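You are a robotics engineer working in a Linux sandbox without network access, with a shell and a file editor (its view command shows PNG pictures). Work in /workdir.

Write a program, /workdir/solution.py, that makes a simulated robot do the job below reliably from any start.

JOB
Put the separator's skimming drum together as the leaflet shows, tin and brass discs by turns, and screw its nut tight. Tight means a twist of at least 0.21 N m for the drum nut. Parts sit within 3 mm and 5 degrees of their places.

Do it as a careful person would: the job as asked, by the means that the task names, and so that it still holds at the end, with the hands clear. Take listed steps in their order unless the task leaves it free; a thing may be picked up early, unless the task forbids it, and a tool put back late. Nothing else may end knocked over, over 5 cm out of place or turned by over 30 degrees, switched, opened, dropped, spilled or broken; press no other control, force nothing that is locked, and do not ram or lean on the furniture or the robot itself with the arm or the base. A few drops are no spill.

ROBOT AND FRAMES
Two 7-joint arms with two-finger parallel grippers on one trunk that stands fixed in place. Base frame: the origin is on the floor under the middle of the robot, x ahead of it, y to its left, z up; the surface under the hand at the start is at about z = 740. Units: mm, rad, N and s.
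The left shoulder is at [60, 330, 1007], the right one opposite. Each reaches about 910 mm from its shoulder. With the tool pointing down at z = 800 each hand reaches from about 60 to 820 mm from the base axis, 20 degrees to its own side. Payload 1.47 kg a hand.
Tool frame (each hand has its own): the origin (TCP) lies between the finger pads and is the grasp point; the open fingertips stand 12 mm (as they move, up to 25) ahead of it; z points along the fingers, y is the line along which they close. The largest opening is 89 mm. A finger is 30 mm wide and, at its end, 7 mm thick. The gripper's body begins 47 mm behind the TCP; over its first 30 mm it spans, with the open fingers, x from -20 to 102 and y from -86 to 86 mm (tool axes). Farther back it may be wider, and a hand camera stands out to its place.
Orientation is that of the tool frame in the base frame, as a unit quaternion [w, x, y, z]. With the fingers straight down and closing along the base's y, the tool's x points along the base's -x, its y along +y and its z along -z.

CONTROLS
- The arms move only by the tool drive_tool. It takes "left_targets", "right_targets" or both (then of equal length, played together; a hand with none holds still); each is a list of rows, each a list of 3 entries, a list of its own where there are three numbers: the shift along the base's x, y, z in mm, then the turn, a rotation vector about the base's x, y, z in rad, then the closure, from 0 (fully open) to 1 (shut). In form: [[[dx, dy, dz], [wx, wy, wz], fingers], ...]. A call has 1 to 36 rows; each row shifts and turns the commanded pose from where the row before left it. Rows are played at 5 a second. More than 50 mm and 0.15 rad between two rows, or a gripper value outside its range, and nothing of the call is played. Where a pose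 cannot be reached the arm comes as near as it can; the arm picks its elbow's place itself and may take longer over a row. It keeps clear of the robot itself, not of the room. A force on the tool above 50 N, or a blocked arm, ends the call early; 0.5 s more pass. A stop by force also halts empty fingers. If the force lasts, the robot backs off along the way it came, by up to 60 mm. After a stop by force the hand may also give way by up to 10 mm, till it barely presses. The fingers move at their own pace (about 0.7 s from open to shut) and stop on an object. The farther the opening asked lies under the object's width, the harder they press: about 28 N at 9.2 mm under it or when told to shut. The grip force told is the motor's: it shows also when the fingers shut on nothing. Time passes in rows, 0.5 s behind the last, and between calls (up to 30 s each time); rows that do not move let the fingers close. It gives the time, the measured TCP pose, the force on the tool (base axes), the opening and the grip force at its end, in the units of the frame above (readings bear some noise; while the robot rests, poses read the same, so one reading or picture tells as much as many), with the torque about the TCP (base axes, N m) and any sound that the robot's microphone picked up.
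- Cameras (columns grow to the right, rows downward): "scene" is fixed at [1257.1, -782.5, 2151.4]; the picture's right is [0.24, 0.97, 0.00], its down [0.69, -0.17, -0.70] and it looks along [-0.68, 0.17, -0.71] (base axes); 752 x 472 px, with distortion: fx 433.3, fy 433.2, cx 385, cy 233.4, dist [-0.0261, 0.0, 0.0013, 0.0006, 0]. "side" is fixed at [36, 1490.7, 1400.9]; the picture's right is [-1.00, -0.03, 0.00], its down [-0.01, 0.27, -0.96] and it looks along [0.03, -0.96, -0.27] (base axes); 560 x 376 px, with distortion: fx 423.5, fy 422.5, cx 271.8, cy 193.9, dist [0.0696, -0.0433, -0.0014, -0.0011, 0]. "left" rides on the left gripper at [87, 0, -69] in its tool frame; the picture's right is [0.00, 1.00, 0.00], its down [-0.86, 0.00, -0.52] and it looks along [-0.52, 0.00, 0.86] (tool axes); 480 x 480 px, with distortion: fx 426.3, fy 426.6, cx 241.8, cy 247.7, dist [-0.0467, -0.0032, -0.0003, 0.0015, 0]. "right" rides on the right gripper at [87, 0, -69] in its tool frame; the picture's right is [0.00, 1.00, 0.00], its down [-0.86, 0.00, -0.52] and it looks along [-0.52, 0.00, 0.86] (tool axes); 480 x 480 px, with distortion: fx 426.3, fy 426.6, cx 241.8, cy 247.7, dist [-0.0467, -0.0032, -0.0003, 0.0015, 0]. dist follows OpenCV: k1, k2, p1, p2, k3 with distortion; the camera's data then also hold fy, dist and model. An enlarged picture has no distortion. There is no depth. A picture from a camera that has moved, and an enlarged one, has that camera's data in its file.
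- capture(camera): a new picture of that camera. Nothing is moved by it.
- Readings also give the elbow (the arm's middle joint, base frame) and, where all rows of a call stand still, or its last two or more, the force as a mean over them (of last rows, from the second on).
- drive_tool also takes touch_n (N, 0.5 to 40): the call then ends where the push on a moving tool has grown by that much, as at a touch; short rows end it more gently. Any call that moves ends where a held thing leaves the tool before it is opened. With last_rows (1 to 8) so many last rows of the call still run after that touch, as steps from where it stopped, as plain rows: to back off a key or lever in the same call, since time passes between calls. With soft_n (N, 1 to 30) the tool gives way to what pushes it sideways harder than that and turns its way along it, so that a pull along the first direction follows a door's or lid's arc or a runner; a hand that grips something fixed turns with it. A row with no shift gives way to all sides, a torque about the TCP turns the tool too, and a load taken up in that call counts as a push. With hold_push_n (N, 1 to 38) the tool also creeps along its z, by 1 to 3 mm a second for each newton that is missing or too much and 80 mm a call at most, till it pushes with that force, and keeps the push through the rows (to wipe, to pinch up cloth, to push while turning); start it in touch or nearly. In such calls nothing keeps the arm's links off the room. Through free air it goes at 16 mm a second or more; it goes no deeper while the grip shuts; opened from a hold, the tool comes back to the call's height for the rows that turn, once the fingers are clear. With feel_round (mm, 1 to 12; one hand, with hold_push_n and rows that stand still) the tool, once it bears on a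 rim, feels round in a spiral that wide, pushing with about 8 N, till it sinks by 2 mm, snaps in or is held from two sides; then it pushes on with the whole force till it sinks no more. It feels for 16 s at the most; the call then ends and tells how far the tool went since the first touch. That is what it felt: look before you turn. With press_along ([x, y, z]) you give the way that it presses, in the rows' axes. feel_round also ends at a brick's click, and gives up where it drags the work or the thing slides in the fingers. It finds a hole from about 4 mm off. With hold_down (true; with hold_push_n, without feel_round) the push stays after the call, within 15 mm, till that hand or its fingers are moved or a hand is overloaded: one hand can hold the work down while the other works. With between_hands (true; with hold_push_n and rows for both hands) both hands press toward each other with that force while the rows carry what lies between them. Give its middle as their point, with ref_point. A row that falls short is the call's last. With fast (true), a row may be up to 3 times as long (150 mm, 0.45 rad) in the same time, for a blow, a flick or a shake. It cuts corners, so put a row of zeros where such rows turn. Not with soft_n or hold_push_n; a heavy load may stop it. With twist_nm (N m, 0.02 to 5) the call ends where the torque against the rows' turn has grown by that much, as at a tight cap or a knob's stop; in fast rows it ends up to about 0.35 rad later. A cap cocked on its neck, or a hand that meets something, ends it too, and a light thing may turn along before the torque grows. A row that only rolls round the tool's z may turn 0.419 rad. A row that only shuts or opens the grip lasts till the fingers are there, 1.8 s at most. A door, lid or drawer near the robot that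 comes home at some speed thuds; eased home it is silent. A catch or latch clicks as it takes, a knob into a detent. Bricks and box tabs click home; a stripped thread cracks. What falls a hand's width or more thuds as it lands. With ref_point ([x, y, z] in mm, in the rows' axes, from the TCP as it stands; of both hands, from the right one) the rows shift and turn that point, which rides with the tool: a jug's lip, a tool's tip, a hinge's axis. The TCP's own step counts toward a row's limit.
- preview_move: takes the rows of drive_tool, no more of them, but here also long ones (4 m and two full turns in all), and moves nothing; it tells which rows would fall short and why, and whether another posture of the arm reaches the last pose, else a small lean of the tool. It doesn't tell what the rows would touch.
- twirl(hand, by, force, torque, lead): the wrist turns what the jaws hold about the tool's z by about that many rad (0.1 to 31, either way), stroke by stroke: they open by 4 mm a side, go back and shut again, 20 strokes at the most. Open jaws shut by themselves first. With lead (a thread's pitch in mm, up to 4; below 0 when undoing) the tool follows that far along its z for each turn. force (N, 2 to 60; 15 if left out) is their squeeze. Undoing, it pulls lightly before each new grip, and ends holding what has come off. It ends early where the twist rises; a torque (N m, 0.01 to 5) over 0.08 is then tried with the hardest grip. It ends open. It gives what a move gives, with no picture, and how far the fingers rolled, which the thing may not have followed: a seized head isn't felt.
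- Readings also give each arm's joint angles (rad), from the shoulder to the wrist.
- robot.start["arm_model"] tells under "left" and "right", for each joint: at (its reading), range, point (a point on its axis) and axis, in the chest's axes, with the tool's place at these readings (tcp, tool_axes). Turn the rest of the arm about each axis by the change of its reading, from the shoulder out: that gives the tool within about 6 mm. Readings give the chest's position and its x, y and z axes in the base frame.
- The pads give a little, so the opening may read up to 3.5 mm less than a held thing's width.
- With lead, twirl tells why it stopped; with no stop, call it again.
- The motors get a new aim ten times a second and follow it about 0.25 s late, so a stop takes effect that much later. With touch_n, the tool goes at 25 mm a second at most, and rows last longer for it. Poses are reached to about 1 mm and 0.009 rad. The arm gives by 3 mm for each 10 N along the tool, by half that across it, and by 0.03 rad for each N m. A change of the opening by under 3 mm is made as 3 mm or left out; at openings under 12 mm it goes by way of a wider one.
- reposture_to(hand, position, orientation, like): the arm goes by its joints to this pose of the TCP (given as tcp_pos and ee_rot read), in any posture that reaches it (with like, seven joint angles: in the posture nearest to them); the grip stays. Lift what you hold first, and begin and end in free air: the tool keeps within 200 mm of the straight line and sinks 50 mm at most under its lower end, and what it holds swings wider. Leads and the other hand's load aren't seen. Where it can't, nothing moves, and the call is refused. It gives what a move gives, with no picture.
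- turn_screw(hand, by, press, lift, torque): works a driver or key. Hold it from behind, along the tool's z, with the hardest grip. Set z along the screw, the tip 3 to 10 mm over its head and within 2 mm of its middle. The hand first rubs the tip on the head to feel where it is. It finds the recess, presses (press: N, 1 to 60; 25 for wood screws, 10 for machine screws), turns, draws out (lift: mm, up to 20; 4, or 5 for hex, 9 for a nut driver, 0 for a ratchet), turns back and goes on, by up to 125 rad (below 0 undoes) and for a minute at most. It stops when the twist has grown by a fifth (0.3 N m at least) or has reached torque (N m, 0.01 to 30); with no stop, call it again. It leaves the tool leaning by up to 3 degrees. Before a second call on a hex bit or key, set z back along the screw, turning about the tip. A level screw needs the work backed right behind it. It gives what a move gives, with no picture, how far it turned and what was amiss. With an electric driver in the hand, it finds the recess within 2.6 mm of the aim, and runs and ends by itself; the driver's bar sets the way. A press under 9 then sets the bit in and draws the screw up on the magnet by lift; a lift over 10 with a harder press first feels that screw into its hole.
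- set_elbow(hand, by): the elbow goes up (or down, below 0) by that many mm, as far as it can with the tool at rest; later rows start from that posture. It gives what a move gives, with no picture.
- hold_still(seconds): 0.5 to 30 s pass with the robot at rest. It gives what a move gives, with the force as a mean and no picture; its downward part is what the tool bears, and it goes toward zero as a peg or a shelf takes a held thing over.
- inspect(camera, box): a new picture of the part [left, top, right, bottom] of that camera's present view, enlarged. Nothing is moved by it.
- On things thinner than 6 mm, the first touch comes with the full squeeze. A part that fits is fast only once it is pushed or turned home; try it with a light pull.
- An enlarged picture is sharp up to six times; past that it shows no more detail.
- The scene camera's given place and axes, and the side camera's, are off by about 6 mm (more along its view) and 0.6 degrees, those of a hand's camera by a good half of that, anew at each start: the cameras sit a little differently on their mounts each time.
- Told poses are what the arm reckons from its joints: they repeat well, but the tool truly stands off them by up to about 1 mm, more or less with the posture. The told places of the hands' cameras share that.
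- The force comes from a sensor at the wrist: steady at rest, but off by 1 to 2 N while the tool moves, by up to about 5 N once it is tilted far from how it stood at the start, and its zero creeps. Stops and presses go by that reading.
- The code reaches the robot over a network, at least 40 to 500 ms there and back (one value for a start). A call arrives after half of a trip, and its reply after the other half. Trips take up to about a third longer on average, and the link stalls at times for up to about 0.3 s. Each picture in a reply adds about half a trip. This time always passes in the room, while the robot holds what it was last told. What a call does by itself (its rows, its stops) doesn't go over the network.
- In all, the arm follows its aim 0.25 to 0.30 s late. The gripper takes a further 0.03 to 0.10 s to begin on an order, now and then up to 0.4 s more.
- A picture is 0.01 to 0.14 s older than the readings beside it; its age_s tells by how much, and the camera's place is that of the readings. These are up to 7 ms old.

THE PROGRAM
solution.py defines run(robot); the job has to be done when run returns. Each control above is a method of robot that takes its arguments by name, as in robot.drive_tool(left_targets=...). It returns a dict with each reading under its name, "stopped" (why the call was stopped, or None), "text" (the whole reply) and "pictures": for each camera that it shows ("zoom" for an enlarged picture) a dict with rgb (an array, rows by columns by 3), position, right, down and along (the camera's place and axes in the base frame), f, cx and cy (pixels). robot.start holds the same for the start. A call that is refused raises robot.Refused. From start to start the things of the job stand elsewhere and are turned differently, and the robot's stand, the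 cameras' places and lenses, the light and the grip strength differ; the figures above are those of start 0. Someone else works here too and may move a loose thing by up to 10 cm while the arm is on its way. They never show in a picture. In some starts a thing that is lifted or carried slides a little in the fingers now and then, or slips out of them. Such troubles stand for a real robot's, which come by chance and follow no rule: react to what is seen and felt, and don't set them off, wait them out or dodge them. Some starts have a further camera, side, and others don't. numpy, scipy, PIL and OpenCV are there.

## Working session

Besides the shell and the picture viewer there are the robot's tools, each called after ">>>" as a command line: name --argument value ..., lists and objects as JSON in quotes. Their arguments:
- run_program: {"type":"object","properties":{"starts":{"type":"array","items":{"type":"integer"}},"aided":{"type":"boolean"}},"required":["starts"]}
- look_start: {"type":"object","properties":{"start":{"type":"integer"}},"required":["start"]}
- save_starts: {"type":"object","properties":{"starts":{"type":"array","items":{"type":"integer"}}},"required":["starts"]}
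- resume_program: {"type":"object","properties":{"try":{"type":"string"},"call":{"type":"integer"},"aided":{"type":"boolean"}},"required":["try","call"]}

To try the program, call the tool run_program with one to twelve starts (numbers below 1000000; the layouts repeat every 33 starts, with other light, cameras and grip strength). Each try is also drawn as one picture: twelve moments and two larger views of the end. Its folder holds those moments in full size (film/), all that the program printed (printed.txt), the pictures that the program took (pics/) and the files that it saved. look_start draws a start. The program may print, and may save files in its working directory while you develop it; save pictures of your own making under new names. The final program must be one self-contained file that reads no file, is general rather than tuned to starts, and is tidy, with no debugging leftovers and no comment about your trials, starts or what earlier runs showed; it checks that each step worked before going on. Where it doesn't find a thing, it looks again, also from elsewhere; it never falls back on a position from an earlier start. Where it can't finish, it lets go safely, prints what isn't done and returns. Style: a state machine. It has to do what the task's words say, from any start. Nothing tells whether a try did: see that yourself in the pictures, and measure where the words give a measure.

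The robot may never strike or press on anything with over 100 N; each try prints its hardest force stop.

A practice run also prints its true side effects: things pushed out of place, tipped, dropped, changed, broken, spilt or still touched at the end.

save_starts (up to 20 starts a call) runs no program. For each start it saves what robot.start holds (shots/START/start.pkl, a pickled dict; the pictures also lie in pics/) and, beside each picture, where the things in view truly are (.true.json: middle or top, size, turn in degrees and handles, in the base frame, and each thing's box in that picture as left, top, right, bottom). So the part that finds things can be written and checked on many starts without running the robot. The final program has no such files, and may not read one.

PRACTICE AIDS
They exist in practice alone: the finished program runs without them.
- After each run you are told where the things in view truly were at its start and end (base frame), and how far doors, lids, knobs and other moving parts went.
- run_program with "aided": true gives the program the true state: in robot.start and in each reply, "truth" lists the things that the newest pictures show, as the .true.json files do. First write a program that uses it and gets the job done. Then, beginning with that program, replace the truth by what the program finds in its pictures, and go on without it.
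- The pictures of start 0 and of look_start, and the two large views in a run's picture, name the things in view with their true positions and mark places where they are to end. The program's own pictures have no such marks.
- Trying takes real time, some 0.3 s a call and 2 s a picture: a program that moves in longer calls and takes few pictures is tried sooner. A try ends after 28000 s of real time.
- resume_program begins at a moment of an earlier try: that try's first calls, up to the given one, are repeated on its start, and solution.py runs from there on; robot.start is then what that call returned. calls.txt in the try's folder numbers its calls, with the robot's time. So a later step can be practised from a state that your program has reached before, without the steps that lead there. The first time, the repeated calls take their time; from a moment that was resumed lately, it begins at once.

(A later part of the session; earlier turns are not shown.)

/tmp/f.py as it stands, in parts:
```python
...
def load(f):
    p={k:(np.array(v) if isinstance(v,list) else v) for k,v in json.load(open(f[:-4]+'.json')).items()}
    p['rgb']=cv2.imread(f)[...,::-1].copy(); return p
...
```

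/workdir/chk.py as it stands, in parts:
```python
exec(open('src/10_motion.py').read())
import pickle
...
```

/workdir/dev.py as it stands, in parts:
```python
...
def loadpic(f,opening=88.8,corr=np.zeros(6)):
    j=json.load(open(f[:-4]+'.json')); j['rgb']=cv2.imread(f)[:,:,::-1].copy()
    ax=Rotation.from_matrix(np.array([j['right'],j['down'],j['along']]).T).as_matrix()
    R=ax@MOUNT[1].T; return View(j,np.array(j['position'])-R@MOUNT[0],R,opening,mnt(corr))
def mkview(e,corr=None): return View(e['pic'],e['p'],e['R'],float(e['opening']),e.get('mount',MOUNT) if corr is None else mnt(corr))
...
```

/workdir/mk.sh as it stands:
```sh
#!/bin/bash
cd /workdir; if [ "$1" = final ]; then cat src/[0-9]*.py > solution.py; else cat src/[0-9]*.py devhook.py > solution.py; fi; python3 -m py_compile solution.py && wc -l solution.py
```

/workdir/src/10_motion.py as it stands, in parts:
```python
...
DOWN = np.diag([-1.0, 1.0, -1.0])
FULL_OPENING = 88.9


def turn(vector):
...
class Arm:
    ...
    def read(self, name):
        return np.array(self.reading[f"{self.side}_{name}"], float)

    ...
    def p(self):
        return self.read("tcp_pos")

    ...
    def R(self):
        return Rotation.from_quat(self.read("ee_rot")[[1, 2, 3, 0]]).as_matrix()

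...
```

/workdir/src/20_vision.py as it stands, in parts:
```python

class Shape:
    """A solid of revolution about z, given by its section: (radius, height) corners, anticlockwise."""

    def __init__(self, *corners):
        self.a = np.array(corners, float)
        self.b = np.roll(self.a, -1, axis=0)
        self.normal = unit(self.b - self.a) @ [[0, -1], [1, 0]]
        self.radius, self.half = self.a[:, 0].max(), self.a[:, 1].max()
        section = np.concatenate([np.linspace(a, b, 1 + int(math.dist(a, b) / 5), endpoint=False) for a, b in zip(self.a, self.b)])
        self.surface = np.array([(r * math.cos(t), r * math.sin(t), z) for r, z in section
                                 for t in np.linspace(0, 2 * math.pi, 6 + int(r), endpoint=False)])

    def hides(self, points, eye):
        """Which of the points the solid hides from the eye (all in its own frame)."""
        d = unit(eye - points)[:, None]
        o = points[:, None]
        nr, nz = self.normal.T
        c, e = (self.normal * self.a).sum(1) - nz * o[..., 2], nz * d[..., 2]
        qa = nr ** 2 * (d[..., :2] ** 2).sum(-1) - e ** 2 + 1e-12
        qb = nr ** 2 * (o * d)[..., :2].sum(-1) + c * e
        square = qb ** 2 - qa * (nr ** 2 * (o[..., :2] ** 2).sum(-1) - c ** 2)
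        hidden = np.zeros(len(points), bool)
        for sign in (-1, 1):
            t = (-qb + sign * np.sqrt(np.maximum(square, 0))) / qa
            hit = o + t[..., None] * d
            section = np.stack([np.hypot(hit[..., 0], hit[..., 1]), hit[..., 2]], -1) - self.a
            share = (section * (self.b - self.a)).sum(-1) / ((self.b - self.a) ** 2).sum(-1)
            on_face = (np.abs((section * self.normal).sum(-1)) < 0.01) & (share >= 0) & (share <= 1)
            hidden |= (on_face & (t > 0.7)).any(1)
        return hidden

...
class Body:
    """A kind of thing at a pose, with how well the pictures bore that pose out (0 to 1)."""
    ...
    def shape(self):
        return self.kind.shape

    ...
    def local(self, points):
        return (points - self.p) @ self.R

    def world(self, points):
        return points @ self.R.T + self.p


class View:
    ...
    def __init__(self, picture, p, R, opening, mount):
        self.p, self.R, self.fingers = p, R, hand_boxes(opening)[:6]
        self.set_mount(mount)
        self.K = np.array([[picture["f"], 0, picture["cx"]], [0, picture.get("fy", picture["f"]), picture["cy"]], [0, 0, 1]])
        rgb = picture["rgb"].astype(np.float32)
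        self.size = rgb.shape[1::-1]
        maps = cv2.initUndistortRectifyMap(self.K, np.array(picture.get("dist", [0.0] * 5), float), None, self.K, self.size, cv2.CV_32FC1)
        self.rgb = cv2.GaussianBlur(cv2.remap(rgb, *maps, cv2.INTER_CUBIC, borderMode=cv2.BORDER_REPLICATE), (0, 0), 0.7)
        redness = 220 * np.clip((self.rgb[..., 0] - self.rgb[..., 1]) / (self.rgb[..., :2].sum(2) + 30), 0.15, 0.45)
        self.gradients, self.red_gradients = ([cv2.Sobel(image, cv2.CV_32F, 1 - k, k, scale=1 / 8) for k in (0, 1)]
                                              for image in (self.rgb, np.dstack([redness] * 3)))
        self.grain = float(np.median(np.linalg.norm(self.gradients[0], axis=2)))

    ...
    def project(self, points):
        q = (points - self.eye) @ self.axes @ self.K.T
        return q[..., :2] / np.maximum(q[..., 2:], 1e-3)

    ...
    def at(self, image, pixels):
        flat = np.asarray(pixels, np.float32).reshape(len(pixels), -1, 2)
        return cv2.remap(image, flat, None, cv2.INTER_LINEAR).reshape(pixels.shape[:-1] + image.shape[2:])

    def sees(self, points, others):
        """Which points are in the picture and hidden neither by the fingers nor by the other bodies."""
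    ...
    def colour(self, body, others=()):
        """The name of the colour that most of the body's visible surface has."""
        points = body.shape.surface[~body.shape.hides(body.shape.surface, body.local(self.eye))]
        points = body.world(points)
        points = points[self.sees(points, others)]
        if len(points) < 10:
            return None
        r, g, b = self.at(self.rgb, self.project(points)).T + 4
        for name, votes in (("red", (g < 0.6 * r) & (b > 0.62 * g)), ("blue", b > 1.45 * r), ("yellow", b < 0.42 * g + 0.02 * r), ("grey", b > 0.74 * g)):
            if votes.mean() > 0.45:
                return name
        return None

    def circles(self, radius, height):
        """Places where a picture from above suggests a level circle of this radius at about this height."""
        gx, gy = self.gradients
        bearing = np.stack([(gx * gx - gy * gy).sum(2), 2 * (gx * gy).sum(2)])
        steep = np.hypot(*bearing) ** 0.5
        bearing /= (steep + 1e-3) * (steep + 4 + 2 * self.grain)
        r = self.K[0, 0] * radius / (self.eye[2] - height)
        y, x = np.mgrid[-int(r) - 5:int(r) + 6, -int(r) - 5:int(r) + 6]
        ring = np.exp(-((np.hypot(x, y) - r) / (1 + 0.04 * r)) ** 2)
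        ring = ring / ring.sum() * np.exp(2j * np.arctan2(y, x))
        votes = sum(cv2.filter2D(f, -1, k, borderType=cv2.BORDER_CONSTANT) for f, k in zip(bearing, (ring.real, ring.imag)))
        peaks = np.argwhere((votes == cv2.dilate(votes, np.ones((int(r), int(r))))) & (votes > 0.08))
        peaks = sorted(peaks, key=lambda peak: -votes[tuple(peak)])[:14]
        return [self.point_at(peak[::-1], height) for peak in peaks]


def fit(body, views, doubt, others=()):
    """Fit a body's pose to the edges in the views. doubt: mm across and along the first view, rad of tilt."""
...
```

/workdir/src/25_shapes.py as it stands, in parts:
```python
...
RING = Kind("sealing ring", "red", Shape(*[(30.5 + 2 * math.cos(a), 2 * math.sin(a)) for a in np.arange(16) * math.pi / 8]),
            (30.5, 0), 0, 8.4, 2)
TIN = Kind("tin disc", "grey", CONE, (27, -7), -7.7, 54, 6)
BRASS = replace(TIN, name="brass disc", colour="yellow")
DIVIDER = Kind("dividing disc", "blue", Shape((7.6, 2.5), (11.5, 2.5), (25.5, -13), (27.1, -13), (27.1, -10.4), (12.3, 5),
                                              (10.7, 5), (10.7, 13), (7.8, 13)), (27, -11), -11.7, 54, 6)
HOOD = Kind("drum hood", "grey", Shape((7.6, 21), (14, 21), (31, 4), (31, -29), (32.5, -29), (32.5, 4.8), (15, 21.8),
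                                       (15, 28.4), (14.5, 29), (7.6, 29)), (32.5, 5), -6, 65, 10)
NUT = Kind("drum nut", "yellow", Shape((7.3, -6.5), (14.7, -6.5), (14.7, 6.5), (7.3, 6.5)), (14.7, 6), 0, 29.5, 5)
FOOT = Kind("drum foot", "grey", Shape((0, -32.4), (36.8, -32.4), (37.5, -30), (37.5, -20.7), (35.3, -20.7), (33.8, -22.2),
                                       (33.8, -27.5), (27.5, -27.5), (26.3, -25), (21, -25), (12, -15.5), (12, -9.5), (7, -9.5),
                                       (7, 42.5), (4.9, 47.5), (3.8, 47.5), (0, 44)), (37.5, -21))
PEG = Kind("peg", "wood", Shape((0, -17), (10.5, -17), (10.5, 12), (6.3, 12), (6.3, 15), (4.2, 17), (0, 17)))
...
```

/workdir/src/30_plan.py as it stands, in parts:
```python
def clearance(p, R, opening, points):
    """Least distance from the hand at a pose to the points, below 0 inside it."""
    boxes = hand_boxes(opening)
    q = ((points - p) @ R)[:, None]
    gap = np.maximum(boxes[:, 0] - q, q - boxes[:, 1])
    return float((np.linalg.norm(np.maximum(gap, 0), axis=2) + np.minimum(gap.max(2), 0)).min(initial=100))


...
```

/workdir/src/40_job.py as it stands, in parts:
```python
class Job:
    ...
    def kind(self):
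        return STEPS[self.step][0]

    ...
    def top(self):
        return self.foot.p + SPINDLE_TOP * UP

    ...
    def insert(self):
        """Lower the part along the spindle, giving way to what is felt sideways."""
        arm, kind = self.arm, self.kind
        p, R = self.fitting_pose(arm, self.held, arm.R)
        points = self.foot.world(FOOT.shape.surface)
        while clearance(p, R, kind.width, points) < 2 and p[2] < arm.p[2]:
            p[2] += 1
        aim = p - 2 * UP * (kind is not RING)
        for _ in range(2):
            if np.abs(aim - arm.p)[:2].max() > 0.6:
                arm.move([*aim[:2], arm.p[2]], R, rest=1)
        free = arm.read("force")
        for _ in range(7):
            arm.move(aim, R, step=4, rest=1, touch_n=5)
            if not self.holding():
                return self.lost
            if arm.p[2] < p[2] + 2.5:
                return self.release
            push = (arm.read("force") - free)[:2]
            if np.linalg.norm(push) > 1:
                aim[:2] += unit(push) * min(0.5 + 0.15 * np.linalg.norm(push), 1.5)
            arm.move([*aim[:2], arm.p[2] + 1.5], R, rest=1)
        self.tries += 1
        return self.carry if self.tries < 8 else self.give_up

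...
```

```bash
cd /workdir && python3 - <<'E'
s=open('src/40_job.py').read()
old="""        points = self.foot.world(FOOT.shape.surface)
        while clearance(p, R, kind.width, points) < 2 and p[2] < arm.p[2]:
            p[2] += 1
"""
new="""        p[2] = max(p[2], self.top[2] - (KNUCKLE if kind is RING else PALM) + 3 + 40 * abs(R[2, 0]))
"""
assert old in s
open('src/40_job.py','w').write(s.replace(old,new))
s=open('src/10_motion.py').read()
s=s.replace("FULL_OPENING = 88.9\n","FULL_OPENING = 88.9\nPALM, KNUCKLE = 47.0, 21.0   # how far behind the TCP the hand's body and the fingers' links begin\n")
open('src/10_motion.py','w').write(s)
E
./mk.sh; cat dev.py vp.py
```

```text
902 solution.py
import glob,json,pickle,os,time,sys
for f in sorted(glob.glob('/workdir/src/[0-9]*.py')): exec(compile(open(f).read(),f,'exec'))
np.set_printoptions(precision=2,suppress=True,linewidth=170)
MOUNT=(np.array([87,0,-70.]),Rotation.from_matrix(np.array([[0,1,0],[-0.856,0,-0.517],[-0.517,0,0.856]]).T).as_matrix())
def mnt(corr): return (MOUNT[0]+MOUNT[1]@corr[:3],MOUNT[1]@turn(corr[3:6]))
def loadpic(f,opening=88.8,corr=np.zeros(6)):
    j=json.load(open(f[:-4]+'.json')); j['rgb']=cv2.imread(f)[:,:,::-1].copy()
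    ax=Rotation.from_matrix(np.array([j['right'],j['down'],j['along']]).T).as_matrix()
    R=ax@MOUNT[1].T; return View(j,np.array(j['position'])-R@MOUNT[0],R,opening,mnt(corr))
def mkview(e,corr=None): return View(e['pic'],e['p'],e['R'],float(e['opening']),e.get('mount',MOUNT) if corr is None else mnt(corr))
def draw(v,bodies,others=(),box=None,txt='',size=480):
    if box is None: c=np.array(v.size)/2-0.5; h=v.size[0]/2
    else: c=v.project(box[0]); h=box[1]*v.K[0,0]/np.linalg.norm(box[0]-v.eye)
    z=size/2/h; M=np.array([[z,0,size/2-c[0]*z],[0,z,size/2-c[1]*z]])
    im=cv2.warpAffine(np.clip(v.rgb,0,255).astype(np.uint8)[:,:,::-1].copy(),M,(size,size),flags=cv2.INTER_CUBIC)
    for b in bodies:
        _,px,_=v.edges(b,[o for o in list(others)+list(bodies) if o is not b])
        for u in px@M[:,:2].T+M[:,2]: cv2.circle(im,tuple(int(t) for t in np.rint(u*16)),16,(255,0,255),-1,cv2.LINE_AA,4)
    cv2.putText(im,txt,(4,16),0,0.5,(0,0,0),3); cv2.putText(im,txt,(4,16),0,0.5,(0,255,255),1)
    return im
def mont(ims,n,name='view/m.png',size=None):
    ims=list(ims)
    if size: ims=[cv2.resize(i,(size,size),interpolation=cv2.INTER_AREA) for i in ims]
    while len(ims)%n: ims.append(np.zeros_like(ims[0]))
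    cv2.imwrite(name,np.vstack([np.hstack(ims[i:i+n]) for i in range(0,len(ims),n)]))
from dev import *
KINDS={k.name:k for k in (RING,TIN,BRASS,DIVIDER,HOOD,NUT,FOOT,PEG)}
def show(run,idx,zoom=False):
    log=pickle.load(open(f'runs/{run}/log.pkl','rb')); ims=[]
    for i in idx:
        e=log[i]; v=mkview(e)
        fs=e['fits'][-14:]; bs=[Body(KINDS[f[0]],f[3],f[4]) for f in fs]
        if e['tag']=='find_foot': bs=bs[-1:]
        ims.append(draw(v,bs,txt=f"{i} {e['tag']} "+' '.join('%.2f'%f[5] for f in fs[:3]),box=(bs[0].p,bs[0].shape.radius*1.7) if zoom and bs else None))
    return ims
if __name__=='__main__':
    ims=[]
    for a in sys.argv[2:]:
        run,idx=a.split(':'); z=idx.endswith('z'); ims+=show(run,[int(i) for i in idx.rstrip('z').split(',')],z)
    mont(ims,int(sys.argv[1]))
```

>>> run_program --starts '[0]' --aided true

```text
start 0: the program ran to its end; ended at 290 s after 158 calls; force stops 0; side effects: none; picture: runs/026_start0/film.png
truly, at the start (base frame, mm): sealing ring middle [730.0, 130.0, 762.0], turned -90.0 degrees; tin disc middle [555.0, 125.0, 775.0], turned -90.0 degrees; brass disc middle [555.0, -105.0, 775.0], turned -90.0 degrees; tin disc middle [555.0, 215.0, 775.0], turned -90.0 degrees; brass disc middle [555.0, -195.0, 775.0], turned -90.0 degrees; tin disc middle [640.0, 125.0, 775.0], turned -90.0 degrees; brass disc middle [640.0, -105.0, 775.0], turned -90.0 degrees; tin disc middle [640.0, 215.0, 775.0], turned -90.0 degrees; dividing disc middle [640.0, -195.0, 779.0], turned -90.0 degrees; drum hood middle [730.0, -110.0, 781.0], turned -90.0 degrees; drum nut middle [765.0, -19.0, 758.0], turned 151.0 degrees; drum foot middle [600.0, 10.0, 800.0], turned -90.0 degrees; drying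 board middle [640.0, 10.0, 763.0], turned -90.0 degrees
truly, at the end (base frame, mm): sealing ring middle [601.0, 9.0, 774.0], turned -92.0 degrees; tin disc middle [555.0, 125.0, 775.0], turned -90.0 degrees; brass disc middle [555.0, -105.0, 775.0], turned -90.0 degrees; tin disc middle [555.0, 215.0, 775.0], turned -90.0 degrees; brass disc middle [555.0, -195.0, 775.0], turned -90.0 degrees; tin disc middle [600.0, 10.0, 786.0], turned -91.0 degrees; brass disc middle [640.0, -105.0, 775.0], turned -90.0 degrees; tin disc middle [640.0, 215.0, 775.0], turned -90.0 degrees; dividing disc middle [640.0, -195.0, 779.0], turned -90.0 degrees; drum hood middle [730.0, -110.0, 781.0], turned -90.0 degrees; drum nut middle [765.0, -19.0, 758.0], turned 151.0 degrees; key dish middle [765.0, 740.0, 856.0], turned -77.0 degrees; yellow t-shirt middle [643.0, 319.0, 572.0], its own corners (two of the hem, then the upper outer ends) [[564.0, 315.0, 541.0], [636.0, 323.0, 541.0], [692.0, 221.0, 541.0], [588.0, 396.0, 541.0]], the middle of its top edge [727.0, 297.0, 545.0], 21% lying open
Not done: brass disc, tin disc, brass disc, tin disc, brass disc, tin disc, dividing disc, drum hood, drum nut and tightening the nut
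give_up 2 286.2
step 2
```

```bash
cd /workdir && cut -c1-230 runs/026_start0/trace.txt | sed -n 20,140p
```

```text
  42   85.2     drive_tool left [729.2, 157.8, 882.9] F [0.1, 0.1, 0.0] w 8.4 gf 27.8   
  43   88.5     drive_tool left [560.0, 37.9, 886.0] F [0.1, 0.2, -0.2] w 8.4 gf 27.8   
  44   88.5   pic 13 sealing ring [559.8   9.2 863.1] d [-0.2 -0.8  0.3] tilt 0.5 q 0.84 red err [-1.2 -0.8 -0.9] (tilt 1 yaw -90.0)
  44   88.5   pic 13 drum foot [599.7  10.  799.1] d [-0.4  0.3 -1.1] tilt 0.0 q 0.84 grey err [-0.3  0.  -0.9] (tilt 0 yaw -90.0)
  44   88.5 ALIGN 0 try 1
  46   90.8   pic 14 sealing ring [600.3  10.2 856.3] d [0.1 0.  0.2] tilt 0.3 q 0.85 red err [-0.7 -0.8  0.3] (tilt 1 yaw -91.0)
  46   90.8 INSERT 0 try 1
  47   94.9     drive_tool left [600.7, 39.0, 829.8] F [-0.3, 0.0, 0.0] w 8.4 gf 28.3   
  47   94.9 RELEASE 0 try 1
  49   98.0 CHECK 0 try 1
  51   99.4   pic 15 drum foot [600.5   9.8 800.5] d [ 0.5 -0.4  0.3] tilt 0.0 q 0.79 grey err [ 0.5 -0.2  0.5] (tilt 0 yaw -90.0)
  51   99.4   pic 15 sealing ring [600.1   9.4 774.3] d [-0.2 -0.5 -0.1] tilt 1.2 q 0.72 red err [-0.9  0.4  0.3] (tilt 0 yaw -92.0)
  51   99.4 CHOOSE 1 try 0
  51   99.4   grasp left [638.8 125.6 783.7] z [  -0.    0. -100.] x [100.   0.  -0.] 0
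  51   99.4 APPROACH 1 try 1
  53  102.0   pic 16 tin disc [639.7 125.2 775.2] d [ 0.9 -0.5 -0.3] tilt 0.2 q 0.83 grey err [-0.3  0.2  0.2] (tilt 0 yaw -90.0)
  55  104.0   pic 17 tin disc [639.7 124.8 775.3] d [ 0.  -0.3  0. ] tilt 0.2 q 0.85 grey err [-0.3 -0.2  0.3] (tilt 0 yaw -90.0)
  55  104.0 GRIP 1 try 1
  56  105.5     drive_tool left [639.2, 124.9, 817.9] F [0.1, -0.4, 0.0] w 69.7 gf 0.1   
  57  108.1     drive_tool left [639.9, 125.0, 783.5] F [-0.1, 0.0, 0.0] w 69.7 gf 0.1   
  58  109.8     drive_tool left [640.0, 125.0, 783.8] F [-0.2, 0.0, 0.4] w 54.0 gf 22.5   
  58  109.8 CARRY 1 try 1
  59  111.2     drive_tool left [640.0, 125.1, 813.9] F [0.1, 0.0, 0.0] w 54.0 gf 22.2   
  60  112.5     drive_tool left [640.1, 125.8, 876.8] F [0.0, -0.3, -0.3] w 54.0 gf 22.5   
  61  114.7     drive_tool left [561.2, 9.4, 877.1] F [-0.1, -0.3, 0.0] w 54.0 gf 22.0   
  62  114.7   pic 18 tin disc [561.3   9.2 868.8] d [ 0.3 -0.   0.2] tilt 0.4 q 0.79 grey err [0.3 0.2 0.8] (tilt 0 yaw -90.0)
  62  114.7   pic 18 drum foot [600.7   9.3 800.2] d [ 0.4 -0.6  0. ] tilt 0.0 q 0.82 grey err [ 0.7 -0.7  0.2] (tilt 0 yaw -90.0)
  62  114.7 ALIGN 1 try 1
  64  117.1   pic 19 tin disc [600.3   9.6 862.6] d [0. 0. 0.] tilt 0.2 q 0.75 grey err [ 0.3 -0.4  0.6] (tilt 0 yaw -91.0)
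  64  117.1 INSERT 1 try 1
  65  122.2     drive_tool left [600.1, 10.0, 802.7] F [-0.1, 0.2, -0.4] w 54.0 gf 22.3   
  65  122.2 RELEASE 1 try 1
  67  125.5 CHECK 1 try 1
  68  125.5   pic 20 drum foot [600.3   9.6 800.5] d [-0.3  0.3  0.3] tilt 0.0 q 0.77 grey err [ 0.3 -0.4  0.5] (tilt 0 yaw -90.0)
  68  125.5   pic 20 tin disc [600.4  10.1 786.5] d [0.2 0.5 0.1] tilt 0.4 q 0.75 grey err [0.4 0.1 0.5] (tilt 0 yaw -91.0)
  68  125.5 CHOOSE 2 try 0
  68  125.5   grasp right [ 639.6 -104.9  782.6] z [   0.   -1. -100.] x [100.   0.   0.] 0
  68  125.5 APPROACH 2 try 1
  71  132.1   pic 21 brass disc [ 640.3 -105.   775.5] d [ 0.9 -0.   1.1] tilt 0.3 q 0.85 yellow err [0.3 0.  0.5] (tilt 0 yaw -90.0)
  73  134.2   pic 22 brass disc [ 640.5 -104.8  775.6] d [0.2 0.2 0.1] tilt 0.3 q 0.85 None err [0.5 0.2 0.6] (tilt 0 yaw -90.0)
  73  134.2 SURVEY 2 try 1
  79  144.5   loose [('tin dis', [554, 216, 776], 0.97, 0), ('brass d', [554, -196, 774], 0.93, 0), ('brass d', [640, -106, 774], 0.92, 0), ('tin dis', [553, 126, 775], 0.92, 0), ('drum nu', [766, -19, 756], 0.9, 1), ('brass d', [
  79  144.5 CHOOSE 2 try 1
  79  144.5   grasp right [ 639.8 -105.5  782.5] z [   0.   -1. -100.] x [100.   0.   0.] 0
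  79  144.5 APPROACH 2 try 2
  82  151.5   pic 25 brass disc [ 640.2 -104.6  775.3] d [0.5 1.  1. ] tilt 0.0 q 0.85 yellow err [0.2 0.4 0.3] (tilt 0 yaw -90.0)
  84  153.6   pic 26 brass disc [ 640.5 -104.9  775.4] d [ 0.2 -0.4  0.1] tilt 0.3 q 0.83 None err [0.5 0.1 0.4] (tilt 0 yaw -90.0)
  84  153.6 SURVEY 2 try 2
  90  164.1   loose [('tin dis', [554, 215, 776], 0.97, 0), ('brass d', [639, -105, 775], 0.92, 0), ('brass d', [553, -196, 774], 0.92, 0), ('brass d', [554, -105, 775], 0.9, 0), ('tin dis', [554, 125, 776], 0.9, 0), ('tin dis', [
  90  164.1 CHOOSE 2 try 2
  90  164.1   grasp right [ 639.4 -105.2  782.8] z [   1.   -0. -100.] x [100.   0.   1.] 0
  90  164.1 APPROACH 2 try 3
  93  170.8   pic 29 brass disc [ 640.2 -104.8  775.6] d [1.  0.5 1.1] tilt 0.1 q 0.85 yellow err [0.2 0.2 0.6] (tilt 0 yaw -90.0)
  95  172.8   pic 30 brass disc [ 640.4 -104.8  775.8] d [ 0.2 -0.   0.1] tilt 0.4 q 0.84 None err [0.4 0.2 0.8] (tilt 0 yaw -90.0)
  95  172.8 SURVEY 2 try 3
 101  183.3   loose [('tin dis', [554, 217, 776], 0.94, 0), ('tin dis', [639, 216, 775], 0.94, 0), ('brass d', [639, -105, 774], 0.93, 0), ('brass d', [554, -104, 775], 0.91, 0), ('tin dis', [554, 127, 775], 0.91, 0), ('brass d', 
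 101  183.3 CHOOSE 2 try 3
 101  183.3   grasp right [ 639.6 -104.5  782.5] z [   0.   -1. -100.] x [100.   0.   0.] 0
 101  183.3 APPROACH 2 try 4
 104  190.2   pic 33 brass disc [ 640.3 -105.2  775.4] d [ 0.9 -0.7  1.1] tilt 0.2 q 0.83 yellow err [ 0.3 -0.2  0.4] (tilt 0 yaw -90.0)
 106  192.2   pic 34 brass disc [ 640.5 -105.   775.5] d [0.2 0.2 0.2] tilt 0.4 q 0.83 None err [ 0.5 -0.   0.5] (tilt 0 yaw -90.0)
 106  192.2 SURVEY 2 try 4
 112  202.8   loose [('brass d', [554, -195, 774], 0.96, 0), ('tin dis', [554, 216, 776], 0.93, 0), ('tin dis', [554, 126, 776], 0.92, 0), ('tin dis', [639, 216, 775], 0.91, 0), ('brass d', [640, -105, 774], 0.89, 1), ('brass d', 
 112  202.8 CHOOSE 2 try 4
 112  202.8   grasp right [ 640.1 -104.9  782.7] z [   1.   -1. -100.] x [100.   0.   1.] 0
 112  202.8 APPROACH 2 try 5
 115  209.7   pic 37 brass disc [ 640.5 -105.4  775.4] d [ 0.6 -0.4  0.9] tilt 0.3 q 0.84 yellow err [ 0.5 -0.4  0.4] (tilt 0 yaw -90.0)
 117  211.7   pic 38 brass disc [ 640.4 -104.8  775.6] d [-0.1  0.5  0.2] tilt 0.3 q 0.84 None err [0.4 0.2 0.6] (tilt 0 yaw -90.0)
 117  211.7 SURVEY 2 try 5
 123  223.1   loose [('tin dis', [554, 216, 776], 0.96, 0), ('brass d', [554, -195, 774], 0.93, 0), ('brass d', [640, -105, 775], 0.92, 1), ('tin dis', [639, 216, 776], 0.91, 0), ('tin dis', [554, 126, 775], 0.91, 0), ('brass d', 
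 123  223.1 CHOOSE 2 try 5
 123  223.1   grasp right [ 640.  -104.9  782.8] z [   1.   -1. -100.] x [100.   0.   1.] 0
 123  223.1 APPROACH 2 try 6
 126  230.7   pic 41 brass disc [ 640.3 -105.   775.3] d [ 0.5 -0.1  0.7] tilt 0.2 q 0.86 yellow err [ 0.3 -0.   0.3] (tilt 0 yaw -90.0)
 128  232.7   pic 42 brass disc [ 640.6 -105.   775.7] d [0.3 0.1 0.4] tilt 0.3 q 0.84 None err [0.6 0.  0.7] (tilt 0 yaw -90.0)
 128  232.7 SURVEY 2 try 6
 135  246.1   loose [('brass d', [553, -195, 774], 0.95, 0), ('tin dis', [555, 216, 776], 0.94, 0), ('brass d', [639, -105, 775], 0.92, 0), ('brass d', [554, -105, 775], 0.91, 0), ('tin dis', [554, 126, 776], 0.9, 0), ('tin dis', 
 135  246.1 CHOOSE 2 try 6
 135  246.1   grasp right [ 639.3 -105.   782.8] z [   1.   -0. -100.] x [100.   0.   1.] 0
 135  246.1 APPROACH 2 try 7
 138  253.7   pic 45 brass disc [ 640.6 -104.8  775. ] d [1.4 0.1 0.4] tilt 0.3 q 0.85 yellow err [ 0.6  0.2 -0. ] (tilt 0 yaw -90.0)
 140  255.8   pic 46 brass disc [ 640.5 -105.   775.3] d [-0.  -0.1  0.3] tilt 0.3 q 0.83 None err [0.5 0.  0.3] (tilt 0 yaw -90.0)
 140  255.8 SURVEY 2 try 7
 146  267.0   loose [('brass d', [553, -195, 774], 0.94, 0), ('tin dis', [555, 216, 776], 0.93, 0), ('brass d', [639, -105, 775], 0.91, 1), ('brass d', [554, -104, 775], 0.9, 0), ('tin dis', [554, 126, 776], 0.9, 0), ('tin dis', [
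 146  267.0 CHOOSE 2 try 7
 146  267.0   grasp right [ 639.6 -104.7  783.2] z [   1.   -1. -100.] x [100.   0.   1.] 0
 146  267.0 APPROACH 2 try 8
 149  273.7   pic 49 brass disc [ 640.2 -104.9  775.1] d [ 0.9 -0.2  0.1] tilt 0.2 q 0.84 yellow err [0.2 0.1 0.1] (tilt 0 yaw -90.0)
 151  275.7   pic 50 brass disc [ 640.7 -105.   775.6] d [ 0.4 -0.   0.5] tilt 0.4 q 0.84 None err [0.7 0.  0.6] (tilt 0 yaw -90.0)
 151  275.7 SURVEY 2 try 8
 157  286.2   loose [('tin dis', [554, 216, 776], 0.96, 0), ('brass d', [553, -195, 774], 0.92, 0), ('brass d', [554, -105, 775], 0.9, 0), ('brass d', [639, -105, 774], 0.89, 0), ('tin dis', [554, 126, 776], 0.88, 0), ('drum nu', 
 157  286.2 CHOOSE 2 try 8
 157  286.2   grasp right [ 640.4 -104.9  783.4] z [   1.   -1. -100.] x [100.   0.   1.] 0
 157  286.2 GIVE_UP 2 try 9
 157  286.2 FINISH 2 try 9
```

```bash
cd /workdir && python3 vp.py 3 026_start0:21,22,20,17,18,19
```

```text
(no output)
```

View /workdir/view/m.png

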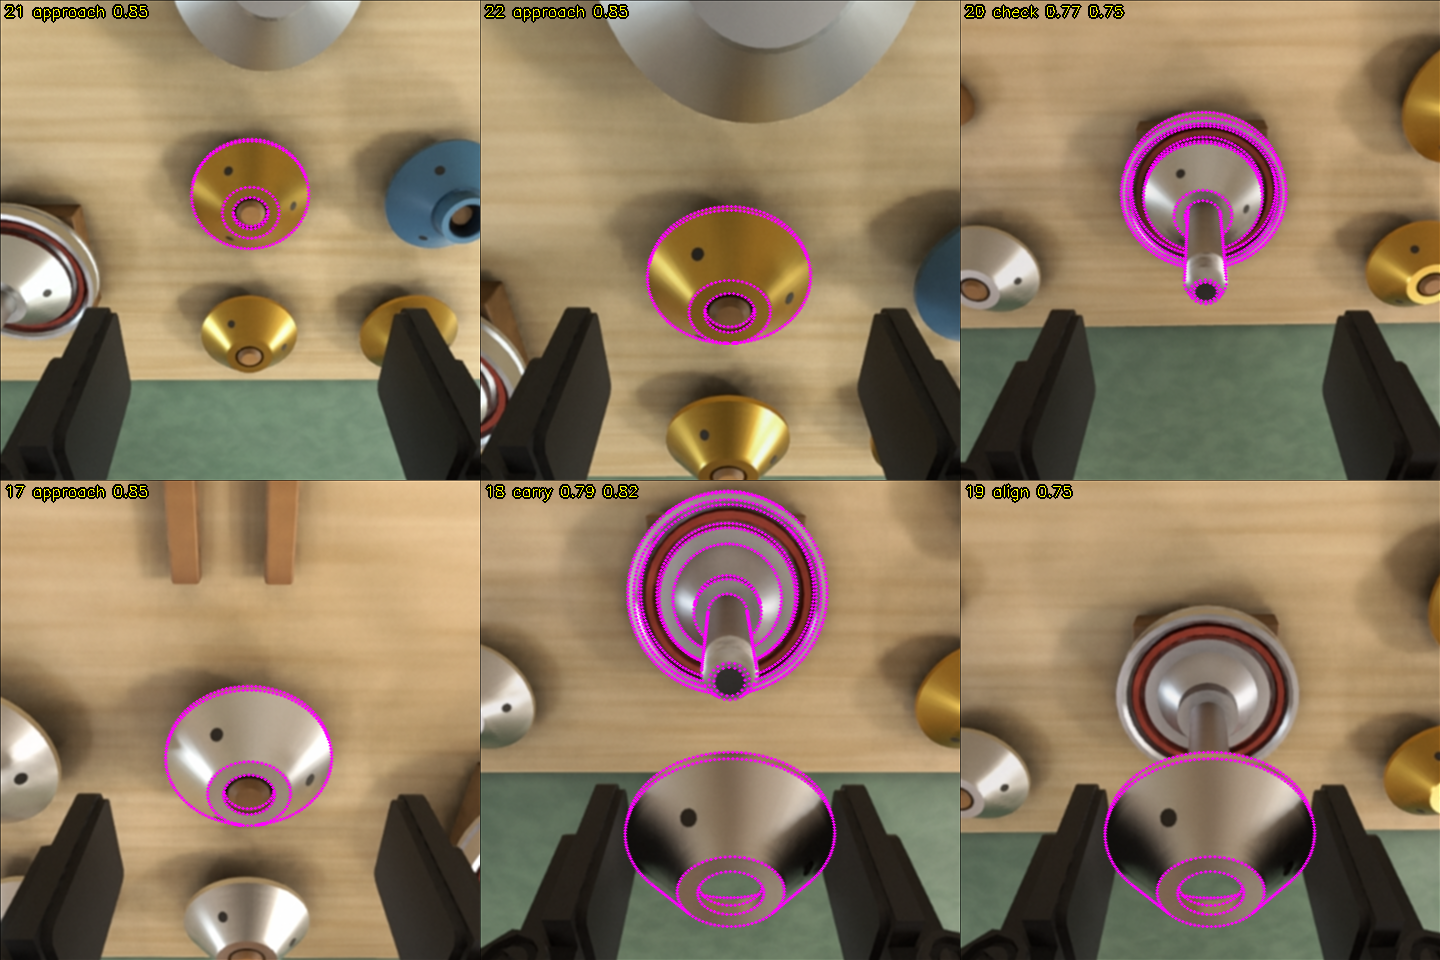

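```bash
cd /workdir && ls runs; ls shots/0 shots/0/pics; python3 - <<'E'
from dev import *
import pickle
KINDS={k.name:k for k in (RING,TIN,BRASS,DIVIDER,HOOD,NUT,FOOT,PEG)}
log=pickle.load(open('runs/026_start0/log.pkl','rb'))
def stats(v,body,others=()):
    points = body.shape.surface[~body.shape.hides(body.shape.surface, body.local(v.eye))]
    points = body.world(points); points = points[v.sees(points, others)]
    r,g,b=v.at(v.rgb,v.project(points)).T+4
    return np.percentile(b/g,[25,50,75]),np.percentile(g/r,[25,50,75]),np.median(g)
for i in (16,17,18,19,20,21,22,25,26):
    e=log[i]; v=mkview(e)
    for f in e['fits']:
        print(i,f[0],*stats(v,Body(KINDS[f[0]],f[3],f[4])))
E
```

```text
003_start0
004_start0
005_start0
006_start0
007_start0
008_start0
009_start0
010_start0
011_start0
011_start5
012_start0
013_start0
014_start0
015_start0
016_start0
017_start1
017_start10
017_start11
017_start12
017_start2
017_start3
017_start4
017_start5
017_start6
017_start7
017_start8
017_start9
018_start2
019_start2
020_start0
021_start0
022_start0
023_start0
024_start0
025_start0
026_start0
shots/0:
pics
start.pkl

shots/0/pics:
000_left.json
000_left.png
000_left.true.json
000_right.json
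000_right.png
000_right.true.json
000_scene.json
000_scene.png
000_scene.true.json
000_side.json
000_side.png
000_side.true.json
16 tin disc [0.75 0.82 0.88] [0.85 0.88 0.91] 135.95204
17 tin disc [0.76 0.8  0.87] [0.85 0.87 0.91] 146.1283
18 tin disc [0.8  0.83 0.85] [0.87 0.91 0.99] 109.04669
18 drum foot [0.89 0.94 0.96] [0.84 0.9  0.93] 107.2839
19 tin disc [0.79 0.83 0.85] [0.86 0.89 0.96] 109.54497
20 drum foot [0.85 0.89 0.92] [0.85 0.9  0.92] 114.002014
20 tin disc [0.86 0.88 0.9 ] [0.84 0.9  0.92] 109.08643
21 brass disc [0.39 0.46 0.54] [0.73 0.75 0.78] 106.85726
22 brass disc [0.38 0.5  0.63] [0.73 0.77 0.83] 109.075
25 brass disc [0.4  0.45 0.54] [0.73 0.75 0.79] 106.679436
26 brass disc [0.39 0.51 0.64] [0.74 0.78 0.83] 121.85655
```

```bash
cd /workdir && python3 - <<'E'
s=open('src/20_vision.py').read()
old=s[s.index("        section = np.concatenate([np.linspace(a, b, 1 + int(math.dist"):s.index("    def hides")]
new='''        section = np.concatenate([np.linspace(a, b, 1 + int(math.dist(a, b) / 5), endpoint=False) for a, b in zip(self.a, self.b)])
        self.surface = self.sweep(section, 6 + section[:, 0])
        pieces = np.roll(section, -1, axis=0) - section
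        self.skin = self.sweep(section + pieces / 2, np.linalg.norm(pieces, axis=1) * (section + pieces / 2)[:, 0] / 2)

    @staticmethod
    def sweep(section, counts):
        return np.array([(r * math.cos(t), r * math.sin(t), z) for (r, z), n in zip(section, counts)
                         for t in np.linspace(0, 2 * math.pi, int(n), endpoint=False)])

'''
s=s.replace(old,new)
s=s.replace("body.shape.surface[~body.shape.hides(body.shape.surface, body.local(self.eye))]","body.shape.skin[~body.shape.hides(body.shape.skin, body.local(self.eye))]")
open('src/20_vision.py','w').write(s)
E
ls runs/017_start1 runs/017_start1/pics | head -20; cat > col.py <<'E'
from dev import *
KINDS={k.name:k for k in (RING,TIN,BRASS,DIVIDER,HOOD,NUT,FOOT,PEG)}
def stats(v,body,others=()):
    points = body.shape.skin[~body.shape.hides(body.shape.skin, body.local(v.eye))]
    n=len(points)
    points = body.world(points); points = points[v.sees(points, others)]
    if len(points)<0.8*n: return None
    r,g,b=v.at(v.rgb,v.project(points)).T+4
    return np.median(b/g),np.median(g/r),np.median(g)
from collections import defaultdict
D=defaultdict(list)
for s in range(40):
    for side in('left','right'):
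        f=f'shots/{s}/pics/000_{side}.png'; v=loadpic(f)
        T=json.load(open(f[:-4]+'.true.json'))
        T=T if isinstance(T,list) else T.get('things',T)
        for t in T:
            if t['name'] in KINDS:
                b=fit(Body(KINDS[t['name']],np.array(t['centre'],float)),[v],(5,6,0.01))
                if b.quality>0.6:
                    st=stats(v,b)
                    if st: D[t['name']].append((s,)+st)
        m=v.rgb[100:300].reshape(-1,3)+4
for k,a in D.items():
    a=np.array(a); print(k,len(a),'b/g',np.percentile(a[:,1],[0,5,50,95,100]),'g/r',np.percentile(a[:,2],[0,5,50,95,100]),'g',np.percentile(a[:,3],[0,50,100]))
E
python3 col.py
```

```text
runs/017_start1:
calls.txt
film
film.png
pics
printed.txt
solution.py

runs/017_start1/pics:
000_left.json
000_left.png
000_right.json
000_right.png
000_scene.json
000_scene.png
000_side.json
000_side.png
003_left.json
003_left.png
009_left.json
sealing ring 34 b/g [0.65 0.67 0.72 0.75 0.77] g/r [0.47 0.49 0.53 0.56 0.57] g [ 53.54  78.05 104.34]
tin disc 136 b/g [0.71 0.76 0.82 0.88 0.91] g/r [0.8  0.85 0.9  0.96 0.98] g [110.15 150.55 203.42]
brass disc 142 b/g [0.41 0.43 0.47 0.52 0.56] g/r [0.68 0.71 0.75 0.81 0.83] g [ 89.46 122.31 170.66]
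drum nut 40 b/g [0.34 0.36 0.4  0.43 0.45] g/r [0.64 0.69 0.72 0.78 0.79] g [ 87.02 107.41 131.15]
drum foot 48 b/g [0.83 0.84 0.9  0.96 0.98] g/r [0.83 0.86 0.92 0.98 1.  ] g [ 97.43 127.79 172.3 ]
dividing disc 40 b/g [1.06 1.07 1.15 1.19 1.21] g/r [1.2  1.24 1.32 1.4  1.43] g [ 99.07 130.05 165.21]
drum hood 37 b/g [0.78 0.8  0.87 0.92 0.93] g/r [0.85 0.87 0.93 0.98 1.  ] g [114.08 150.69 200.7 ]
```

```bash
cd /workdir && python3 - <<'E'
s=open('src/20_vision.py').read()
old=s[s.index("        r, g, b = self.at(self.rgb, self.project(points)).T + 4"):s.index("    def circles")]
new='''        tint = np.median(self.at(self.tint, self.project(points)), axis=0)
        return min(TINTS, key=lambda name: np.linalg.norm(tint - np.log(TINTS[name])))

'''
s=s.replace(old,new)
s=s.replace('''        redness = 220''','''        self.tint = np.diff(np.log(np.maximum(self.rgb, 0) + 4), axis=2)
        redness = 220''')
s=s.replace('''

class Shape:''','''
# Green over red, and blue over green.
TINTS = {"red": (0.53, 0.72), "yellow": (0.74, 0.45), "grey": (0.9, 0.85), "blue": (1.32, 1.15)}


class Shape:''',1)
open('src/20_vision.py','w').write(s)
E
./mk.sh; python3 - <<'E'
import sys; sys.path.insert(0,'/workdir')
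import os; os.chdir('/workdir')
from dev import *
KINDS={k.name:k for k in (RING,TIN,BRASS,DIVIDER,HOOD,NUT,FOOT,PEG)}
log=pickle.load(open('runs/026_start0/log.pkl','rb'))
for i in (12,13,14,15,16,17,18,19,20,21,22,25,26):
    e=log[i]; v=mkview(e)
    print(i,[(f[0],v.colour(Body(KINDS[f[0]],f[3],f[4]))) for f in e['fits']])
E
sed -n 68,72p runs/026_start0/calls.txt
```

```text
909 solution.py
12 [('sealing ring', 'red')]
13 [('sealing ring', 'red'), ('drum foot', 'grey')]
14 [('sealing ring', 'red')]
15 [('drum foot', 'grey'), ('sealing ring', 'red')]
16 [('tin disc', 'grey')]
17 [('tin disc', 'grey')]
18 [('tin disc', 'grey'), ('drum foot', 'grey')]
19 [('tin disc', 'grey')]
20 [('drum foot', 'grey'), ('tin disc', 'grey')]
21 [('brass disc', 'yellow')]
22 [('brass disc', 'yellow')]
25 [('brass disc', 'yellow')]
26 [('brass disc', 'yellow')]
68 125.8 s capture
69 129.1 s drive_tool
70 132.1 s drive_tool
71 132.4 s capture
72 134.2 s drive_tool
```

>>> run_program --starts '[0,2,5]' --aided true

```text
start 0: the program ran to its end; ended at 162 s after 90 calls; force stops 0; side effects: none; picture: runs/027_start0/film.png
truly, at the start (base frame, mm): sealing ring middle [730.0, 130.0, 762.0], turned -90.0 degrees; tin disc middle [555.0, 125.0, 775.0], turned -90.0 degrees; brass disc middle [555.0, -105.0, 775.0], turned -90.0 degrees; tin disc middle [555.0, 215.0, 775.0], turned -90.0 degrees; brass disc middle [555.0, -195.0, 775.0], turned -90.0 degrees; tin disc middle [640.0, 125.0, 775.0], turned -90.0 degrees; brass disc middle [640.0, -105.0, 775.0], turned -90.0 degrees; tin disc middle [640.0, 215.0, 775.0], turned -90.0 degrees; dividing disc middle [640.0, -195.0, 779.0], turned -90.0 degrees; drum hood middle [730.0, -110.0, 781.0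], turned -90.0 degrees; drum nut middle [765.0, -19.0, 758.0], turned 151.0 degrees; drum foot middle [600.0, 10.0, 800.0], turned -90.0 degrees; drying board middle [640.0, 10.0, 763.0], turned -90.0 degrees
truly, at the end (base frame, mm): sealing ring middle [600.0, 9.0, 774.0], turned -84.0 degrees; tin disc middle [555.0, 125.0, 775.0], turned -90.0 degrees; brass disc middle [555.0, -105.0, 775.0], turned -90.0 degrees; tin disc middle [555.0, 215.0, 775.0], turned -90.0 degrees; brass disc middle [555.0, -195.0, 775.0], turned -90.0 degrees; tin disc middle [600.0, 10.0, 786.0], turned -91.0 degrees; brass disc middle [600.0, 10.0, 790.0], turned -89.0 degrees; tin disc middle [640.0, 215.0, 775.0], turned -90.0 degrees; dividing disc middle [640.0, -195.0, 779.0], turned -90.0 degrees; drum hood middle [730.0, -110.0, 781.0], turned -90.0 degrees; drum nut middle [765.0, -19.0, 758.0], turned 151.0 degrees; key dish middle [765.0, 740.0, 856.0], turned -77.0 degrees; yellow t-shirt middle [643.0, 319.0, 572.0], its own corners (two of the hem, then the upper outer ends) [[564.0, 315.0, 541.0], [636.0, 323.0, 541.0], [692.0, 221.0, 541.0], [588.0, 396.0, 541.0]], the middle of its top edge [727.0, 297.0, 545.0], 21% lying open
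lost 2 158.2
Not done: brass disc, tin disc, brass disc, tin disc, brass disc, tin disc, dividing disc, drum hood, drum nut and tightening the nut
give_up 2 158.2
step 2

start 2: the program ran to its end; ended at 491 s after 326 calls; force stops 0; side effects: none; picture: runs/027_start2/film.png
truly, at the start (base frame, mm): sealing ring middle [730.0, 130.0, 762.0], turned -90.0 degrees; tin disc middle [555.0, 125.0, 775.0], turned -90.0 degrees; brass disc middle [555.0, -105.0, 775.0], turned -90.0 degrees; tin disc middle [555.0, 215.0, 775.0], turned -90.0 degrees; brass disc middle [555.0, -195.0, 775.0], turned -90.0 degrees; tin disc middle [640.0, 125.0, 775.0], turned -90.0 degrees; brass disc middle [640.0, -105.0, 775.0], turned -90.0 degrees; tin disc middle [640.0, 215.0, 775.0], turned -90.0 degrees; dividing disc middle [640.0, -195.0, 779.0], turned -90.0 degrees; drum hood middle [730.0, -84.0, 781.0], turned -56.0 degrees; drum nut middle [772.0, 40.0, 758.0], turned 51.0 degrees; drum foot middle [600.0, 10.0, 800.0], turned -90.0 degrees
truly, at the end (base frame, mm): tin disc middle [601.0, 10.0, 793.0], turned -93.0 degrees; brass disc middle [601.0, 9.0, 797.0], turned -99.0 degrees; brass disc middle [601.0, 10.0, 805.0], turned -97.0 degrees; tin disc middle [601.0, 10.0, 786.0], turned -90.0 degrees; brass disc middle [601.0, 10.0, 789.0], turned -93.0 degrees; tin disc middle [601.0, 10.0, 801.0], turned -91.0 degrees; dividing disc middle [601.0, 10.0, 817.0], turned -89.0 degrees; drum hood middle [600.0, 11.0, 805.0], turned -56.0 degrees; drum nut middle [772.0, 39.0, 758.0], turned 47.0 degrees; work kitchen light switch middle [901.0, 510.0, 1100.0], turned to 14.0 degrees (shut 0.0, open 14.0)
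truly, parts that move: work kitchen light switch turns from 0 (shut) to 14 (open) degrees: 14 at the start, 14 to 14 on the way, 14 at the end; brown mailer left inner wall turns from 90 (shut) to 0 (open) degrees: 0 at the start, 0 to 0 on the way, 0 at the end; brown mailer left outer wall turns from 90 (shut) to 0 (open) degrees: 0 at the start, 0 to 0 on the way, 0 at the end; brown mailer left front ear turns from 90 (shut) to 0 (open) degrees: -0 at the start, -0 to -0 on the way, -0 at the end; brown mailer back wall turns from 90 (shut) to 0 (open) degrees: 0 at the start, 0 to 0 on the way, 0 at the end
lost 10 486.2
Not done: drum nut and tightening the nut
give_up 10 486.2
step 10

start 5: the program ran to its end; ended at 913 s after 454 calls; force stops 0; side effects: none; picture: runs/027_start5/film.png
truly, at the start (base frame, mm): sealing ring middle [730.0, 180.0, 762.0], turned -90.0 degrees; tin disc middle [555.0, 175.0, 775.0], turned -90.0 degrees; brass disc middle [555.0, -55.0, 775.0], turned -90.0 degrees; tin disc middle [555.0, 265.0, 775.0], turned -90.0 degrees; brass disc middle [555.0, -145.0, 775.0], turned -90.0 degrees; tin disc middle [640.0, 175.0, 775.0], turned -90.0 degrees; brass disc middle [640.0, -55.0, 775.0], turned -90.0 degrees; tin disc middle [640.0, 265.0, 775.0], turned -90.0 degrees; dividing disc middle [640.0, -145.0, 779.0], turned -90.0 degrees; drum hood middle [737.0, -79.0, 781.0], turned -80.0 degrees; drum nut middle [775.0, 12.0, 758.0], turned -38.0 degrees; drum foot middle [600.0, 60.0, 800.0], turned -90.0 degrees; drying board middle [640.0, 60.0, 763.0], turned -90.0 degrees
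truly, at the end (base frame, mm): sealing ring middle [601.0, 60.0, 774.0], turned -88.0 degrees; tin disc middle [600.0, 59.0, 794.0], turned -88.0 degrees; brass disc middle [600.0, 59.0, 798.0], turned -97.0 degrees; tin disc middle [600.0, 60.0, 810.0], turned -79.0 degrees; brass disc middle [600.0, 60.0, 806.0], turned -97.0 degrees; tin disc middle [600.0, 59.0, 786.0], turned -89.0 degrees; brass disc middle [600.0, 59.0, 790.0], turned -97.0 degrees; tin disc middle [600.0, 59.0, 802.0], turned -95.0 degrees; dividing disc middle [600.0, 59.0, 818.0], turned -87.0 degrees; drum hood middle [600.0, 60.0, 805.0], turned -77.0 degrees; drum nut middle [600.0, 60.0, 841.0], turned -68.0 degrees; work kitchen light switch middle [901.0, 560.0, 1100.0], turned to 14.0 degrees (shut 0.0, open 14.0); drum foot middle [600.0, 60.0, 800.0], turned -89.0 degrees; drying board middle [640.0, 60.0, 763.0], turned -90.0 degrees
truly, parts that move: work kitchen light switch turns from 0 (shut) to 14 (open) degrees: 14 at the start, 14 to 14 on the way, 14 at the end
step 11
```

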